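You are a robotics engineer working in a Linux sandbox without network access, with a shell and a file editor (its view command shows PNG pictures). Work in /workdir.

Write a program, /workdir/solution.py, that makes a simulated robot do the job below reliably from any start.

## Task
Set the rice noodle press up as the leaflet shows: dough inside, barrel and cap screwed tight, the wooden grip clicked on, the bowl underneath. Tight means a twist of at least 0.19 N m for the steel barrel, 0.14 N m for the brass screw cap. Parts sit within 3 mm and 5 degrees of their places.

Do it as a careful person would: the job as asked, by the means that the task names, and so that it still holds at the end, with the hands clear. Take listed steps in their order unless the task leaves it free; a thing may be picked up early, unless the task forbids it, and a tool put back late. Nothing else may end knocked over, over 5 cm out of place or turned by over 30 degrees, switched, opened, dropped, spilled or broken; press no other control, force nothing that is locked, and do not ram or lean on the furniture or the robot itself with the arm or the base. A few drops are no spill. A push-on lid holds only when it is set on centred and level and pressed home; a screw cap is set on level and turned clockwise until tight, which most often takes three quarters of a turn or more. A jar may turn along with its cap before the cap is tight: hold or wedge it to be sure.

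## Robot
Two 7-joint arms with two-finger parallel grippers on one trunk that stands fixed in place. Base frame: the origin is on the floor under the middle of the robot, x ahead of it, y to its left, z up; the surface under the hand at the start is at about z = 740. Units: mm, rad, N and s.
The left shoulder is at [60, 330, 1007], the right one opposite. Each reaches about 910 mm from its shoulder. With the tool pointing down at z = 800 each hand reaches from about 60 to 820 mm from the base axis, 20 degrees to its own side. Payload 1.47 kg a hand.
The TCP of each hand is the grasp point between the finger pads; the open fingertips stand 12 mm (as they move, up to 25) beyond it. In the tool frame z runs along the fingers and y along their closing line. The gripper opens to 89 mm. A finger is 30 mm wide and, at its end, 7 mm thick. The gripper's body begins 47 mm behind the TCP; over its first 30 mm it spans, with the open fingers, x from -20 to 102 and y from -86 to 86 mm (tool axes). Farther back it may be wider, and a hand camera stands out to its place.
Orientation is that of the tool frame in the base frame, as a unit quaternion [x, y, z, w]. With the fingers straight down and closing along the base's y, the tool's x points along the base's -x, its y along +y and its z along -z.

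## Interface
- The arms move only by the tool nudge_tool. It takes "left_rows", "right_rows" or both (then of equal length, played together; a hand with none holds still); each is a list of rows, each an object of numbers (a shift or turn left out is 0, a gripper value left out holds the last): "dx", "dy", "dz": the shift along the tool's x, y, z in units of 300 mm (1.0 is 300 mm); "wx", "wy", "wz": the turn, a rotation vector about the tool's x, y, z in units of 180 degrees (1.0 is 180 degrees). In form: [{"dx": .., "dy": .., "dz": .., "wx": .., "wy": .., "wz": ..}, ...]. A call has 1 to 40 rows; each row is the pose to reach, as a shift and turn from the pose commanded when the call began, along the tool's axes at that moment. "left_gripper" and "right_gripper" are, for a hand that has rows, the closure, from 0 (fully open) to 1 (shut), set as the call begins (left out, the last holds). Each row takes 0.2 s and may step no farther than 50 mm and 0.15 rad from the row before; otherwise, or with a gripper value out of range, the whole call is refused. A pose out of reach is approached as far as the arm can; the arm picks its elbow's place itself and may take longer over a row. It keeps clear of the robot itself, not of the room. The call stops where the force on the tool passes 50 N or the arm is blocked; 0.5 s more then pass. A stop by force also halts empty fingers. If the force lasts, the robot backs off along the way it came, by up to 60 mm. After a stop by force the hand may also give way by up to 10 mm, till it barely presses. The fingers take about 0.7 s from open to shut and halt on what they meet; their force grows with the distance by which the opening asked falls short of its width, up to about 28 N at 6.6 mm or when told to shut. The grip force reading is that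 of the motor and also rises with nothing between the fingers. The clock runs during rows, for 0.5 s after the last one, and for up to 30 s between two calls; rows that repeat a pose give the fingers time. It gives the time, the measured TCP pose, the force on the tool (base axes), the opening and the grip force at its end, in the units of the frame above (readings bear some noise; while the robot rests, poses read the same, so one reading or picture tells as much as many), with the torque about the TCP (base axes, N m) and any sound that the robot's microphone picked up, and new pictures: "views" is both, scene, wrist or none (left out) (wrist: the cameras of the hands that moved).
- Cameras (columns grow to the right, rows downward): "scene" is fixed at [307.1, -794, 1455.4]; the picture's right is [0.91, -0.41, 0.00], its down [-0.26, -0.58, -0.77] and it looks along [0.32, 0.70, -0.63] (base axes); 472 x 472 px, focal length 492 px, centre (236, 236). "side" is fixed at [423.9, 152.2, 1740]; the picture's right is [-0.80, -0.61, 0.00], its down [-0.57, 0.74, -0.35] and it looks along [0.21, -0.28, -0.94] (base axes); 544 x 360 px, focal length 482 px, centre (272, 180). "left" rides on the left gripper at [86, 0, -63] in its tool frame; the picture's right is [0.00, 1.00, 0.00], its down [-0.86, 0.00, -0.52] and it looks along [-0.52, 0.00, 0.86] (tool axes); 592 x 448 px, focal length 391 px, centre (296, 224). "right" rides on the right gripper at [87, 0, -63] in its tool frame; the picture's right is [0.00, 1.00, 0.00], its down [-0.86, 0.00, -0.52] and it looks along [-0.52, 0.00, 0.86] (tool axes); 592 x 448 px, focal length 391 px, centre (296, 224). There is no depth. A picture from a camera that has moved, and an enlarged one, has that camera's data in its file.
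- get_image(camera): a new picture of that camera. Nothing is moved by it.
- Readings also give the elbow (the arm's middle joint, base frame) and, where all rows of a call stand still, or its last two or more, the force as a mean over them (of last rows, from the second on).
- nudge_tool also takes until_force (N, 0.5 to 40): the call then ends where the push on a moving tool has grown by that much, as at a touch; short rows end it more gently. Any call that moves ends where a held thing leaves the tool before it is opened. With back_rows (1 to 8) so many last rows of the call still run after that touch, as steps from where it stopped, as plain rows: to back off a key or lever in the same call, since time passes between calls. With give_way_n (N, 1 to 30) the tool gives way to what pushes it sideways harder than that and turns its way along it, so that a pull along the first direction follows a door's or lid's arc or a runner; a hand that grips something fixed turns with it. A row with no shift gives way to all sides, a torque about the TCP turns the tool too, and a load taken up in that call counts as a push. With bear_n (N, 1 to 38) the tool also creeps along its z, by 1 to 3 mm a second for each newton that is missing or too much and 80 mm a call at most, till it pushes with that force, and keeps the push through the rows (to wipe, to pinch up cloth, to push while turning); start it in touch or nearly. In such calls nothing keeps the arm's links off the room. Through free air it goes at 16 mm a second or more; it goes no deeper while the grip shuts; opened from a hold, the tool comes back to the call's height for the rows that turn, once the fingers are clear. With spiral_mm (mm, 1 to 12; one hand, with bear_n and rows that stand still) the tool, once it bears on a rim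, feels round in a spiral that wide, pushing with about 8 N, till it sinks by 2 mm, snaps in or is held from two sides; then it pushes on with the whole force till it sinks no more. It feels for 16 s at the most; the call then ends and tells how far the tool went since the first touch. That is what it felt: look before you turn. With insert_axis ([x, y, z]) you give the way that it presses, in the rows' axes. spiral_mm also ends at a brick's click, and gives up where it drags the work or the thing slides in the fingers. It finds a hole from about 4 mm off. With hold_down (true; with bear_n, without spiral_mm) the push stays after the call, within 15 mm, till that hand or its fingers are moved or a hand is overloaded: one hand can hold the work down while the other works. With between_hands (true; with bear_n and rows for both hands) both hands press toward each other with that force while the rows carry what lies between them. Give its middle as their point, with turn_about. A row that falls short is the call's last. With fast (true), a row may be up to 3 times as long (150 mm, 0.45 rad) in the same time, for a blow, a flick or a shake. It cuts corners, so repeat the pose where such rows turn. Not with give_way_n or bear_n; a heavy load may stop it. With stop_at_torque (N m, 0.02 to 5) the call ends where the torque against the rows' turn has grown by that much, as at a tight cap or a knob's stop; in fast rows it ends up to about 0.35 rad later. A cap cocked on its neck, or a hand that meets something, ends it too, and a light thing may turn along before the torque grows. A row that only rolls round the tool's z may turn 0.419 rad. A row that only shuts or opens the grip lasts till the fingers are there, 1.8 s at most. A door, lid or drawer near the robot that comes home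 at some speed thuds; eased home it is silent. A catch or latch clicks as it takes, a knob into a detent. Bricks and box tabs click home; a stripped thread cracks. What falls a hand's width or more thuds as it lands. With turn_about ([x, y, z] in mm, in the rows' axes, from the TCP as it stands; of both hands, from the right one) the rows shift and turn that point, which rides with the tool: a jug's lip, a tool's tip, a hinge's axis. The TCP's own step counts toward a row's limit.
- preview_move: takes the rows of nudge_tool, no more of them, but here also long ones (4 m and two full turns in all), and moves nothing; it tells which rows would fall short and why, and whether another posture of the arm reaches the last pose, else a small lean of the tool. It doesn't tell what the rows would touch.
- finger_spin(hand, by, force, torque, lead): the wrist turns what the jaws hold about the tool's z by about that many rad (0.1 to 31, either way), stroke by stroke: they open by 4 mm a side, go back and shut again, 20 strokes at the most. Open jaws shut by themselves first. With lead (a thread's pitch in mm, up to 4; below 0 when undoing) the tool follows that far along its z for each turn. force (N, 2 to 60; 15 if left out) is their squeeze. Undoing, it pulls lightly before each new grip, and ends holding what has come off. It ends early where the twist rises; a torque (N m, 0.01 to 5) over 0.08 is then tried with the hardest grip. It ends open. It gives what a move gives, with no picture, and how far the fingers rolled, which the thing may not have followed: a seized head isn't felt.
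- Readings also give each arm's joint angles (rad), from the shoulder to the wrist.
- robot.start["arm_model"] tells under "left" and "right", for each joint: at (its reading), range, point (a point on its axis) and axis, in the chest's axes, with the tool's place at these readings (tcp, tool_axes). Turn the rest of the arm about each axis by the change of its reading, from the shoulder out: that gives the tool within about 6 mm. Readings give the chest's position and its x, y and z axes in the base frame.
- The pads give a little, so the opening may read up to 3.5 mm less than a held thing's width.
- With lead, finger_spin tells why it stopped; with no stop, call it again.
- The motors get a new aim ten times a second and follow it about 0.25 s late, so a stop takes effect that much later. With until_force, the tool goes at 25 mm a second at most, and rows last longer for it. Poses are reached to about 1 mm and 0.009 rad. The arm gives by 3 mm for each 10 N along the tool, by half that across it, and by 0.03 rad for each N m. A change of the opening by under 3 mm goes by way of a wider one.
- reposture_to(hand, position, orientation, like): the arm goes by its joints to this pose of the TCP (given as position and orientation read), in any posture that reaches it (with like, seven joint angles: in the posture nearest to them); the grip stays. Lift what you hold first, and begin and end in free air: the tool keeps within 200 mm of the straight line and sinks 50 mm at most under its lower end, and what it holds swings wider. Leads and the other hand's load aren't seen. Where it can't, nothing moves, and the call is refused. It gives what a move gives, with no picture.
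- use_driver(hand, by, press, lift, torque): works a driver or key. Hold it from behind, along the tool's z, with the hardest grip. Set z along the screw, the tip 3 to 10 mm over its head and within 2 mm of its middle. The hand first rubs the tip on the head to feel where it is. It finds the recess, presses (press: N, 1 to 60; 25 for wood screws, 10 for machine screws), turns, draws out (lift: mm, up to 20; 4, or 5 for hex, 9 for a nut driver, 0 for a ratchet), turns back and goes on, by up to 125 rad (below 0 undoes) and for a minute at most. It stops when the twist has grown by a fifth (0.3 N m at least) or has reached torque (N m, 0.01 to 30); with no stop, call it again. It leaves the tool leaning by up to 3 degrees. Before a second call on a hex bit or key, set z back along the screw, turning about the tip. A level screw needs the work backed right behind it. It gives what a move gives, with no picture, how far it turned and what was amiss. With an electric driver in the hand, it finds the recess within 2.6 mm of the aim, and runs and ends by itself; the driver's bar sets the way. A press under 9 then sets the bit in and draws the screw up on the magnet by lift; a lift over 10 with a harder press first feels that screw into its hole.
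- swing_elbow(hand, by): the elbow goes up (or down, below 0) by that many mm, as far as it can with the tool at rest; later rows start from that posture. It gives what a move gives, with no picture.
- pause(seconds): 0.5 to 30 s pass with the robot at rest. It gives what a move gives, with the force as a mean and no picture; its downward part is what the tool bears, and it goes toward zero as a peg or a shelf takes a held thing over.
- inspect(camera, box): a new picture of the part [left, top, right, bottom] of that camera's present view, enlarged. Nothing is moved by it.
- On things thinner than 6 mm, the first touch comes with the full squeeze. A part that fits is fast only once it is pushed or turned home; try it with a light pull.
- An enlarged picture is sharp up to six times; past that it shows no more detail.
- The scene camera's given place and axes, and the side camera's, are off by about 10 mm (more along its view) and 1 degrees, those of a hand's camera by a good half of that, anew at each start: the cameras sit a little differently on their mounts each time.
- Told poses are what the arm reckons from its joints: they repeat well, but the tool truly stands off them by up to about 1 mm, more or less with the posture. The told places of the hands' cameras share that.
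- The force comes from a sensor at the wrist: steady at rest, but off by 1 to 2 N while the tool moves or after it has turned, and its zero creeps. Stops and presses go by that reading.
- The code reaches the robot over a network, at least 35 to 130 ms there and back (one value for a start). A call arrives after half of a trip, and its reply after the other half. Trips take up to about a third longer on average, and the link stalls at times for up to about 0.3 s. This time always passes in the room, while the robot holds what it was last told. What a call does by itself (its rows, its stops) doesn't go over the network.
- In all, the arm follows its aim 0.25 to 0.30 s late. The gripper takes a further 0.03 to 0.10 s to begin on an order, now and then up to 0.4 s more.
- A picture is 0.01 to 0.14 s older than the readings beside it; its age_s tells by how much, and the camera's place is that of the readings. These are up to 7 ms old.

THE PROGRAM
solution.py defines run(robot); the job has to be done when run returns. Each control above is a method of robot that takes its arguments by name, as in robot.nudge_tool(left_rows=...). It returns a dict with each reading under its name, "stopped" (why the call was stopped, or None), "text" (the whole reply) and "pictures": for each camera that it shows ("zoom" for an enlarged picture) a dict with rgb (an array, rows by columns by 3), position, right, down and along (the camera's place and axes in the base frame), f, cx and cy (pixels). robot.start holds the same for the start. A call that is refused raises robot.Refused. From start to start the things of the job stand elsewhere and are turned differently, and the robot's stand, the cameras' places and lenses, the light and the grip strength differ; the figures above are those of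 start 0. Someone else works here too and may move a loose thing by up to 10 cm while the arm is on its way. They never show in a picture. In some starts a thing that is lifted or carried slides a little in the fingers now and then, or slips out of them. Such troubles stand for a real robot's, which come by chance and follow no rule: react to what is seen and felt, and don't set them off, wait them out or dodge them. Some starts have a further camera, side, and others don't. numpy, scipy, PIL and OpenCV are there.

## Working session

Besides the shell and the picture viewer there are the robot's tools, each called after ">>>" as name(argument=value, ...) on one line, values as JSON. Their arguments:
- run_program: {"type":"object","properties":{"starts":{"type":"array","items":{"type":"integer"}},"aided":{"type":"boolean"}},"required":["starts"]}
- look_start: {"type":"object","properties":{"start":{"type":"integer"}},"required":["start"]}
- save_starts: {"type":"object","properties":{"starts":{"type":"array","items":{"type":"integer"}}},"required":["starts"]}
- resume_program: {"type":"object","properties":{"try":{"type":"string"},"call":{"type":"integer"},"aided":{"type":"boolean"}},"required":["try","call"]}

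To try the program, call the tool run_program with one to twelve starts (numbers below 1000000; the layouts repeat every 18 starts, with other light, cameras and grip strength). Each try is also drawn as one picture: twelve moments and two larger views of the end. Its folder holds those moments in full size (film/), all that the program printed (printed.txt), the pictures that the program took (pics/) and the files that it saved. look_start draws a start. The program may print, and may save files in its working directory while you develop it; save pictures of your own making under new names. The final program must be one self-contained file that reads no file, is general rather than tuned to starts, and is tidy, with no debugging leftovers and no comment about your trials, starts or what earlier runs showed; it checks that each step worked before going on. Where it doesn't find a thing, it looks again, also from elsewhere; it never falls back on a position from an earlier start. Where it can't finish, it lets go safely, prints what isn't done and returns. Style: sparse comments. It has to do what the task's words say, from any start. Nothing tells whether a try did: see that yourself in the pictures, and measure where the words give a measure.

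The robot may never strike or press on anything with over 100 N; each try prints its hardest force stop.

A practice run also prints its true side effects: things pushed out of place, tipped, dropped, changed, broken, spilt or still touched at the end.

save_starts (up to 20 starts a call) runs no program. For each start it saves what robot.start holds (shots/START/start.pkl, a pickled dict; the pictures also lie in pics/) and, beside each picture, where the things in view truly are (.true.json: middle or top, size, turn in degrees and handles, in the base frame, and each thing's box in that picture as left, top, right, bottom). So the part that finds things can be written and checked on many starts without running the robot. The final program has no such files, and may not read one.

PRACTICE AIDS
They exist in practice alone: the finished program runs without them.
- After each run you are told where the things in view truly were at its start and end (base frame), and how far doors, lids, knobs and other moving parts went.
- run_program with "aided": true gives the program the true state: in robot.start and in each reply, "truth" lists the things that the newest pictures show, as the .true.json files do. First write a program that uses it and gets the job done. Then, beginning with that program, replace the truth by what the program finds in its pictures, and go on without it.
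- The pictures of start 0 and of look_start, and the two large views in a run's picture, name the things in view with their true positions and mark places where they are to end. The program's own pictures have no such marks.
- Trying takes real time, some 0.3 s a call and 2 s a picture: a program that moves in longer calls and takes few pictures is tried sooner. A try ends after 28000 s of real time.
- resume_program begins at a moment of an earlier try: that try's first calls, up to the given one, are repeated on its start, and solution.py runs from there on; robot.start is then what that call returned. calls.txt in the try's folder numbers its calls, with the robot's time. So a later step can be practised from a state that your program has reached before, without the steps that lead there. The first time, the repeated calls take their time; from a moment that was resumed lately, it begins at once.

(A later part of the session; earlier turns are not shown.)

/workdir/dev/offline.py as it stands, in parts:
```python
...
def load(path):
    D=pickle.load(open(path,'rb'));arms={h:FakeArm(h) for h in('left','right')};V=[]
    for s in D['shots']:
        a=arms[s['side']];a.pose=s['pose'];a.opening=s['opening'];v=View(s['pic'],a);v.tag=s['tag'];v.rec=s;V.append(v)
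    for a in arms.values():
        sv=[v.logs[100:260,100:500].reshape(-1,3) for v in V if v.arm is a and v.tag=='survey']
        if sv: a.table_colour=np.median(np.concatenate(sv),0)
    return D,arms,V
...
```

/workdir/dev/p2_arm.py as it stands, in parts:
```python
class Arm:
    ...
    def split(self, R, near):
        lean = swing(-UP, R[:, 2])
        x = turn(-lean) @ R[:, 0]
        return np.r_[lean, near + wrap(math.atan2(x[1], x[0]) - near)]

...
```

```bash
cd /workdir; cat runs/018_start13/log.txt | cut -c1-230; python3 - <<'P'
import pickle
r=pickle.load(open('runs/018_start13/rec.pkl','rb'))
for c in r['calls']:
    if c[1]=='finger_spin': print(c[2]);print('\n'.join(l[:250] for l in c[3].split('\n') if not l.startswith(('truth',))));break
for c in r['calls']:
    if 'left the tool' in c[3]: print('\n'.join(l[:250] for l in c[3].split('\n') if not l.startswith(('truth',))));break
P
```

```text
   0    0.0  > survey
   0    0.0    > park L
   2    9.0    > park R
   8   24.6    > park L
  21   53.3    > park R
  30   74.8    > recognise [.,.,.,.] plate [330,-600] [1000,600]
  30   74.8    < recognise plate[730.  210.6 740. ]^0 s1.00
  30   74.8    > recognise [.,.,.,.] bowl [330,-600] [1000,600]
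  30   74.8    < recognise bowl[ 674.6 -371.4  740. ]^0 s0.95
  30   74.8    > recognise [.,.,.,.] cap [330,-600] [1000,600]
  30   74.8    < recognise cap[515.4 -13.4 740. ]^0 s0.98
  30   74.8    > recognise [.,.,.,.] disc [330,-600] [1000,600]
  30   74.8    < recognise disc[724.  358.8 740. ]^0 s1.00
  30   74.8    > recognise [.,.,.,.] grip [330,-600] [1000,600]
  30   74.8    < recognise grip[ 650.  -233.4  740. ]^0 s0.97
  30   74.8    > recognise [.,.,.,.] barrel [330,-600] [1000,600]
  30   74.8    < recognise barrel[600.  350.6 740. ]^0 s0.89
  30   74.8    > recognise [.,.,.,.] plunger [330,-600] [1000,600]
  30   74.8    < recognise plunger[615.4 144.8 740. ]^0 s0.79
  30   74.8    > recognise [.,.,.,.] dough [330,-600] [1000,600]
  30   74.8    < recognise dough[792.1  60.  740. ]^0 s0.97
  30   74.8  left [650.34   0.49   0.  ] [-4.02  3.32 -8.17 -0.01  0.01 -0.01]
  30   74.8  right [649.08   0.37   0.  ] [-0.8  -4.15  4.12  0.   -0.   -0.  ]
  30   74.8  > clear_the_way dough
  30   74.8    > plan dough[792.1  60.  740. ]^0 s0.97 [dough[650.3   0.5 937. ]^0 s0.00] [0.00,0.08,0.16,0.24] 921.00
  30   74.8    < plan [L,hold(dough 0.40),-0.35,dough[650.3   0.5 937. ]^0 s0.00]
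  30   74.8  > clear_the_way plunger
  30   74.8    > plan plunger[615.4 144.8 740. ]^0 s0.79 [plunger[650.3   0.5 937. ]^0 s0.00] [0.00,0.08,0.16,0.24] 921.00
  30   74.8    < plan [L,hold(plunger 0.24),-0.35,plunger[650.3   0.5 937. ]^0 s0.00]
  30   74.8  > clear_the_way cap
  30   74.8    > plan cap[515.4 -13.4 740. ]^0 s0.98 [cap[650.3   0.5 987. ]^0 s0.00] [0.00,0.08,0.16,0.24] 971.00
  30   74.8    < plan [L,hold(cap 0.24),-0.70,cap[650.3   0.5 987. ]^0 s0.00]
  30   74.8  > clear_the_way grip
  30   74.8    > plan grip[ 650.  -233.4  740. ]^0 s0.97 [grip[650.3   0.5 987. ]^0 s0.00] [0.00,0.08,0.16,0.24] 971.00
  30   74.8    < plan [R,hold(grip 0.24),0.17,grip[650.3   0.5 987. ]^0 s0.00]
  30   74.8  > fit_part disc
  30   74.8    > plan disc[724.  358.8 740. ]^0 s1.00 [disc[650.3   0.5 849. ]^0 s0.00] [0.00,0.08,0.16,0.24]
  30   74.8    < plan [L,hold(disc 0.08),0.00,disc[650.3   0.5 849. ]^0 s0.00]
  30   74.8    > pick L hold(disc 0.08) 0.00
  32   85.3      fit pick disc s=0.95 foot [723.2 359.2 740. ] d [-0.8  0.5  0. ] da 0.000 lean 0.0 | err [0.2 0.2 0. ] prior [ 1.  -0.2  0. ] tilt 0
  38   91.3      fit pick disc s=0.92 foot [723.4 359.2 740. ] d [0.2 0.  0. ] da 0.000 lean 0.0 | err [0.4 0.2 0. ] prior [0.2 0.2 0. ] tilt 0
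  39   93.0    < pick True
  39   93.0    > insert L
  41   97.0      fit regauge disc s=0.75 foot [650.5   0.4 849.6] d [-0.5  0.3 -0.1] da 0.037 lean 2.0 | err [-0.3  0.3 -0.4] prior [-0.1  0.2 -0.3] tilt 0
  45  101.8      fit regauge disc s=0.64 foot [650.7   0.6 830.2] d [ 0.1 -0.1  0.5] da 0.038 lean 2.1 | err [-0.   0.5  0.2] prior [-0.4  0.7 -0.3] tilt 0
  45  101.8    > let_go L
  46  102.9    > confirm disc
  48  104.3      fit confirm disc s=0.53 foot [650.3   0.5 825.2] d [0.  0.  0.2] da 0.000 lean 0.0 | err [-0.7  0.5  0.2] prior [-0.7  0.5  0. ] tilt 0
  48  104.3    < confirm disc[650.3   0.5 825.2]^0 s0.53
  48  104.3  > fit_part barrel
  48  104.3    > plan barrel[600.  350.6 740. ]^0 s0.89 [barrel[650.3   0.5 857. ]^0 s0.00] [0.00,0.08,0.16,0.24]
  48  104.3    < plan [L,hold(barrel 0.16),0.00,barrel[650.3   0.5 857. ]^0 s0.00]
  48  104.3    > pick L hold(barrel 0.16) 0.00
  50  108.3      fit pick barrel s=0.73 foot [599.1 350.5 740. ] d [-0.9 -0.2  0. ] da 0.000 lean 0.0 | err [0.1 0.5 0.5] prior [1.  0.6 0.5] tilt 0
  55  114.3      fit pick barrel s=0.75 foot [599.2 350.7 740. ] d [0.2 0.2 0. ] da 0.000 lean 0.0 | err [0.2 0.7 0.5] prior [0.1 0.5 0.5] tilt 0
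  56  116.0    < pick True
  56  116.0    > insert L
  58  120.2      fit regauge barrel s=0.65 foot [651.8  -1.2 858.2] d [ 2.  -1.2  1.8] da 0.012 lean 0.7 | err [ 1.2 -1.   1.7] prior [-0.3 -0.1 -0.1] tilt 0
  60  125.1      stop: row 14 (left hand): touch  [646.6, 1.9, 916.0] [-0.2, -0.1, -2.0] 49.6
  61  125.1      fit regauge barrel s=0.63 foot [652.   -0.8 833.4] d [ 1.8 -1.   1.8] da 0.006 lean 0.5 | err [ 1.6 -0.7  1.9] prior [0.1 0.2 0.1] tilt 0
  61  125.1    > let_go L
  62  126.3    > screw barrel L
  65  196.7      spin ['fingers rolled: 12.636', 'strokes: 8', 'stopped: the twist at the wrist rose to the torque asked for']
  66  197.8    < screw .
  66  197.8    > confirm barrel
  68  199.6      fit confirm barrel s=0.73 foot [650.3   0.5 825.8] d [ 0.   0.  -0.2] da 0.000 lean 0.0 | err [0.3 0.5 0.2] prior [0.3 0.5 0.5] tilt 0
  68  199.6    < confirm barrel[650.3   0.5 825.8]^0 s0.73
  68  199.6  > fit_part dough
  68  199.6    > search dough [792.1  60.  762.5]
  74  208.6      > recognise [.,.,.] dough [ 632.1 -100.   580. ] [952.1 220.  900. ]
  74  208.6      < recognise dough[792.8  59.8 740. ]^0 s0.97
  74  208.6    > plan dough[792.8  59.8 740. ]^0 s0.97 [dough[650.3   0.5 937. ]^0 s0.00] [0.00,0.08,0.16,0.24]
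  74  208.6    < plan [L,hold(dough 0.40),-0.35,dough[650.3   0.5 937. ]^0 s0.00]
  74  208.6    > pick L hold(dough 0.40) -0.35
  76  211.5      fit pick dough s=0.96 foot [792.6  59.6 740. ] d [-0.2 -0.2  0. ] da 0.000 lean 0.0 | err [-0.4  0.6  0.5] prior [-0.2  0.8  0.5] tilt 0
  80  215.7      fit pick dough s=0.99 foot [793.   59.8 740. ] d [0.4 0.2 0. ] da 0.000 lean 0.0 | err [-0.   0.8  0.5] prior [-0.4  0.6  0.5] tilt 0
  81  217.1    < pick True
  81  217.1    > insert L
  82  219.2      stop: row 8 (left hand): the held thing left the tool  [757.9, 54.3, 931.3] [-0.8, -0.7, -2.4] 0.0
  82  219.2    ! insert the left arm was stopped on its way
  82  219.2  ! fit_part the left arm was stopped on its way
  82  219.2  > recover
  83  220.0    > search dough [767.   50.8 903.3]
  89  228.2      > recognise [.,.,.] dough [ 607.  -109.2  580. ] [927.  210.8 900. ]
  89  228.2      < recognise dough[791.7  52.1 740. ]^0 s0.98
  89  228.2  > fit_part dough
  89  228.2    > search dough [791.7  52.1 762.5]
  95  236.6      > recognise [.,.,.] dough [ 631.7 -107.9  580. ] [951.7 212.1 900. ]
  95  236.6      < recognise dough[792.1  52.3 740. ]^0 s0.97
  95  236.6    > plan dough[792.1  52.3 740. ]^0 s0.97 [dough[650.3   0.5 937. ]^0 s0.00] [0.00,0.08,0.16,0.24]
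  95  236.6    < plan [L,hold(dough 0.40),-0.35,dough[650.3   0.5 937. ]^0 s0.00]
  95  236.6    > pick L hold(dough 0.40) -0.35
  97  239.6      fit pick dough s=0.95 foot [791.6  52.3 740. ] d [-0.5  0.   0. ] da 0.000 lean 0.0 | err [-0.4  0.3  0.5] prior [0.1 0.3 0.5] tilt 0
 101  243.8      fit pick dough s=1.00 foot [792.3  52.5 740. ] d [0.8 0.2 0. ] da 0.000 lean 0.0 | err [0.3 0.5 0.5] prior [-0.4  0.3  0.5] tilt 0
 102  244.9    < pick True
 102  244.9    > insert L
 104  248.3      fit regauge dough s=0.70 foot [650.4   0.2 937.2] d [ 0.3 -0.1  0.4] da 0.009 lean 0.7 | err [ 0.2  0.3 -0.3] prior [ 0.1  0.4 -0.8] tilt 0
 107  254.1      fit regauge dough s=0.56 foot [649.3   0.7 897.2] d [-1.4  0.8 -1. ] da 0.019 lean 1.1 | err [-0.3  0.6 -1.3] prior [ 0.8  0.  -0.3] tilt 0
 107  254.1    > let_go L
 108  255.2    > confirm dough
 110  256.0      fit confirm dough s=0.05 foot [650.3   0.5 837. ] d [ 0.  0. -4.] da 0.000 lean 0.0 | err [ 0.3  3.5 -3.5] prior [0.3 3.5 0.5] tilt 0
 110  256.0    < confirm dough[650.3   0.5 837. ]^0 s0.05
 110  256.0  > fit_part plunger
 110  256.0    > plan plunger[615.4 144.8 740. ]^0 s0.79 [plunger[650.3   0.5 937. ]^0 s0.00] [0.00,0.08,0.16,0.24]
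 110  256.0    < plan [L,hold(plunger 0.24),-0.35,plunger[650.3   0.5 937. ]^0 s0.00]
 110  256.0    > pick L hold(plunger 0.24) -0.35
 112  259.2      fit pick plunger s=0.76 foot [615.4 145.2 740. ] d [0.  0.5 0. ] da 0.000 lean 0.0 | err [-0.6  0.2  0.5] prior [-0.6 -0.2  0.5] tilt 0
 118  266.1      fit pick plunger s=0.74 foot [615.6 145.2 740. ] d [0.2 0.  0. ] da 0.000 lean 0.0 | err [-0.4  0.2  0.5] prior [-0.6  0.2  0.5] tilt 0
 119  267.3    < pick True
 119  267.3    > insert L
 121  270.9      fit regauge plunger s=0.47 foot [650.5  -0.9 935.6] d [-0.   0.  -1.4] da 0.006 lean 0.6 | err [ 0.2  0.4 -1.9] prior [ 0.5  0.2 -0.6] tilt 0
 125  279.3      fit regauge plunger s=0.45 foot [648.4   1.9 884.1] d [-2.1  1.2 -1.7] da 0.019 lean 1.3 | err [-1.7  1.4 -1.4] prior [-0.3  0.6  0.3] tilt 0
 125  279.3    > let_go L
 126  292.0    > confirm plunger
 128  294.0      fit confirm plunger s=0.25 foot [650.3   0.5 884.5] d [ 0.   0.  -1.5] da 0.000 lean 0.0 | err [-0.7 -0.5 -1. ] prior [-0.7 -0.5  0.5] tilt 0
 128  294.0    < confirm plunger[650.3   0.5 884.5]^0 s0.25
 128  294.0  > fit_part cap
 128  294.0    > plan cap[515.4 -13.4 740. ]^0 s0.98 [cap[650.3   0.5 987. ]^0 s0.00] [0.00,0.08,0.16,0.24]
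 128  294.0    < plan [L,hold(cap 0.24),-0.70,cap[650.3   0.5 987. ]^0 s0.00]
 128  294.0    > pick L hold(cap 0.24) -0.70
 130  298.1      fit pick cap s=0.78 foot [516.5 -12.8 740. ] d [1.1 0.6 0. ] da 0.000 lean 0.0 | err [0.5 0.2 0. ] prior [-0.6 -0.4  0. ] tilt 0
 135  304.4      fit pick cap s=0.86 foot [516.6 -12.5 740. ] d [0.1 0.3 0. ] da 0.000 lean 0.0 | err [0.6 0.5 0. ] prior [0.5 0.2 0. ] tilt 0
 136  306.5    < pick True
 136  306.5    > insert L
 138  310.3      fit regauge cap s=0.78 foot [650.    1.2 984.8] d [-0.9  0.5 -1.8] da 0.019 lean 1.0 | err [-0.8  1.1 -2.2] prior [-0.1  0.7 -0.5] tilt 0
 141  321.6      stop: row 38 (left hand): touch  [645.8, 2.7, 940.6] [-0.9, 0.3, -0.1] 58.0
 142  321.6      fit regauge cap s=0.57 foot [648.8   1.  913.5] d [-1.2  0.7 -1.3] da 0.012 lean 0.7 | err [-1.1  1.  -1.5] prior [-0.1  0.4 -0.2] tilt 0
 142  321.6    > let_go L
 143  323.1    > screw cap L
 146  383.8      spin ['fingers rolled: 12.444', 'strokes: 7', 'stopped: the twist at the wrist rose to the torque asked for']
 147  384.9    < screw .
 147  384.9    > confirm cap
 149  387.3      fit confirm cap s=0.57 foot [650.3   0.5 908.5] d [ 0.   0.  -0.5] da 0.000 lean 0.0 | err [ 0.3  0.5 -0.5] prior [0.3 0.5 0. ] tilt 0
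 149  387.3    < confirm cap[650.3   0.5 908.5]^0 s0.57
 149  387.3  > fit_part grip
 149  387.3    > plan grip[ 650.  -233.4  740. ]^0 s0.97 [grip[650.3   0.5 987. ]^0 s0.00] [0.00,0.08,0.16,0.24]
 149  387.3    < plan [R,hold(grip 0.24),0.17,grip[650.3   0.5 987. ]^0 s0.00]
 149  387.3    > pick R hold(grip 0.24) 0.17
 149  387.3      > park L
 153  399.0      fit pick grip s=1.00 foot [ 649.1 -233.7  740. ] d [-0.9 -0.3  0. ] da 0.000 lean 0.0 | err [-1.9 -0.7  0. ] prior [-1.  -0.4  0. ] tilt 0
 157  404.2      fit pick grip s=0.95 foot [ 649.6 -234.1  740. ] d [ 0.6 -0.4  0. ] da 0.000 lean 0.0 | err [-1.4 -1.1  0. ] prior [-1.9 -0.7  0. ] tilt 0
 158  406.3    < pick True
 158  406.3    > insert R
 160  410.5      fit regauge grip s=0.94 foot [649.8   1.3 986.6] d [1.1 0.6 0.3] da 0.069 lean 3.9 | err [-1.3 -0.3  0.5] prior [-1.2 -0.3  0.3] tilt 0
 163  417.6      stop: row 16 (right hand): touch snap [644.6, -3.1, 998.6] [0.0, -0.5, 0.9] 47.5
 165  419.0      fit regauge grip s=0.93 foot [651.4   1.3 959.9] d [1.4 0.8 0.5] da 0.078 lean 4.7 | err [-0.9 -0.4  0.8] prior [-1.1 -0.5  0.4] tilt 0
 165  419.0    > let_go R
 166  421.0    > confirm grip
 168  422.8      fit confirm grip s=1.00 foot [649.1   0.4 959.5] d [0.  0.  0.5] da 0.000 lean 0.0 | err [-1.9 -0.6  0.5] prior [-1.9 -0.6  0. ] tilt 0
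 168  422.8    < confirm grip[649.1   0.4 959.5]^0 s1.00
 168  422.8  > place_bowl bowl
 168  422.8    > plan bowl[ 674.6 -371.4  740. ]^0 s0.95 [bowl[520.3   0.5 740. ]^0 s0.00] [-0.30,0.00,0.12,0.18]
 168  422.8    < plan [R,hold(bowl -0.00),1.57,bowl[520.3   0.5 740. ]^0 s0.00]
 168  422.8    > pick R hold(bowl -0.00) 1.57
 170  428.0      fit pick bowl s=0.86 foot [ 674.8 -372.2  740. ] d [ 0.2 -0.8  0. ] da 0.000 lean 0.0 | err [-1.2 -1.2  0.5] prior [-1.4 -0.4  0.5] tilt 0
 176  435.4      fit pick bowl s=0.46 foot [ 672.2 -372.3  740. ] d [-2.6 -0.2  0. ] da 0.000 lean 0.0 | err [-3.8 -1.3  0.5] prior [-1.2 -1.2  0.5] tilt 0
 177  437.2    < pick True
 177  437.2    > set_down R bowl[520.3   0.5 740. ]^0 s0.00
 180  446.6      stop: row 9 (right hand): touch  [489.2, 40.9, 799.4] [0.2, -0.1, -0.5] 6.5
 180  446.6      > let_go R
 183  449.6      fit set_down bowl s=0.89 foot [519.7   4.2 740. ] d [-0.2  3.9  0. ] da 0.000 lean 0.0 | err [-0.3 -1.8  0.5] prior [-0.2 -5.7  0.5] tilt 0
 183  449.6    > slide_bowl
 183  449.6      > park R
 192  472.9      fit slide_bowl bowl s=0.80 foot [591.6   0.5 740. ] d [1.2 0.  0. ] da 0.000 lean 0.0 | err [1.6 0.5 0.5] prior [0.3 0.5 0.5] tilt 0
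 196  479.7      fit slide_bowl bowl s=0.80 foot [639.3   0.5 740. ] d [1. 0. 0.] da 0.000 lean 0.0 | err [1.3 0.5 0.5] prior [0.3 0.5 0.5] tilt 0
 200  484.8      fit slide_bowl bowl s=0.81 foot [647.8   1.2 740. ] d [0.5 0.8 0. ] da 0.000 lean 0.0 | err [0.8 0.2 0.5] prior [ 0.3 -0.5  0.5] tilt 0
 206  492.2      fit slide_bowl bowl s=0.84 foot [650.8  -0.3 740. ] d [ 0.5 -0.8  0. ] da 0.000 lean 0.0 | err [ 0.8 -0.3  0.5] prior [0.3 0.5 0.5] tilt 0
 208  495.0      fit slide_bowl bowl s=0.00 foot [650.8  -0.3 740. ] d [0. 0. 0.] da 0.000 lean 0.0 | err [ 0.8 -0.3  0.5] prior [ 0.8 -0.3  0.5] tilt 0
 208  495.0  > park L
{'hand': 'left', 'by': 18, 'force': 22, 'torque': 0.4, 'lead': 3.0}
t: 196.7
left_position: [649.9, 0.5, 911.6]
left_orientation: [0.913, -0.408, -0.002, 0.0]
left_ft_force: [-0.2, -0.4, 0.4]
left_mean force: [-0.18, -0.44, 0.25]
left_wrist_torque: [0.04, -0.02, 0.0]
left_opening: 74.8
left_gripper_force: 0.0
left_joint angles: [0.422, 0.824, 0.161, 1.002, -0.12, 1.328, -0.279]
left_elbow: [285.0, 220.0, 1167.9]
right_position: [339.5, -479.7, 1060.2]
right_orientation: [0.97, -0.22, 0.096, 0.021]
right_ft_force: [-2.5, -4.1, -2.0]
right_mean force: [-2.55, -4.13, -2.0]
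right_wrist_torque: [0.57, -0.42, 0.15]
right_opening: 88.8
right_gripper_force: 0.1
right_joint angles: [-0.021, -0.784, -0.333, 2.436, -0.278, 1.269, 0.22]
right_elbow: [-112.0, -344.1, 1250.1]
chest position: [-0.0, -0.2, 1006.8]
chest axes: [[1.0, 0.0, 0.0], [0.0, 1.0, 0.0], [0.0, 0.0, 1.0]]
fingers rolled: 12.636
strokes: 8
stopped: the twist at the wrist rose to the torque asked for
t: 219.2
left_position: [757.9, 54.3, 931.3]
left_orientation: [0.963, -0.18, 0.197, 0.037]
left_ft_force: [-0.8, -0.7, -2.4]
left_wrist_torque: [0.13, -0.21, 0.06]
left_opening: 0.0
left_gripper_force: 15.6
left_joint angles: [0.332, 0.747, 0.07, 1.215, -0.066, 0.778, 0.04]
left_elbow: [283.2, 249.1, 1186.9]
right_position: [339.8, -479.1, 1059.6]
right_orientation: [0.971, -0.22, 0.095, 0.022]
right_ft_force: [-2.3, -3.8, -2.3]
right_wrist_torque: [0.55, -0.38, 0.13]
right_opening: 88.8
right_gripper_force: 0.0
right_joint angles: [-0.021, -0.782, -0.333, 2.438, -0.276, 1.269, 0.22]
right_elbow: [-112.0, -344.1, 1250.1]
left joints allow a turn about the tool's z of: [3.491, -3.316]
chest position: [-0.0, 0.0, 1006.8]
chest axes: [[1.0, 0.0001, -0.0001], [-0.0001, 1.0, -0.0002], [0.0001, 0.0002, 1.0]]
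stopped in row 8 (left hand): the held thing left the tool; the commanded pose is now the measured one
```

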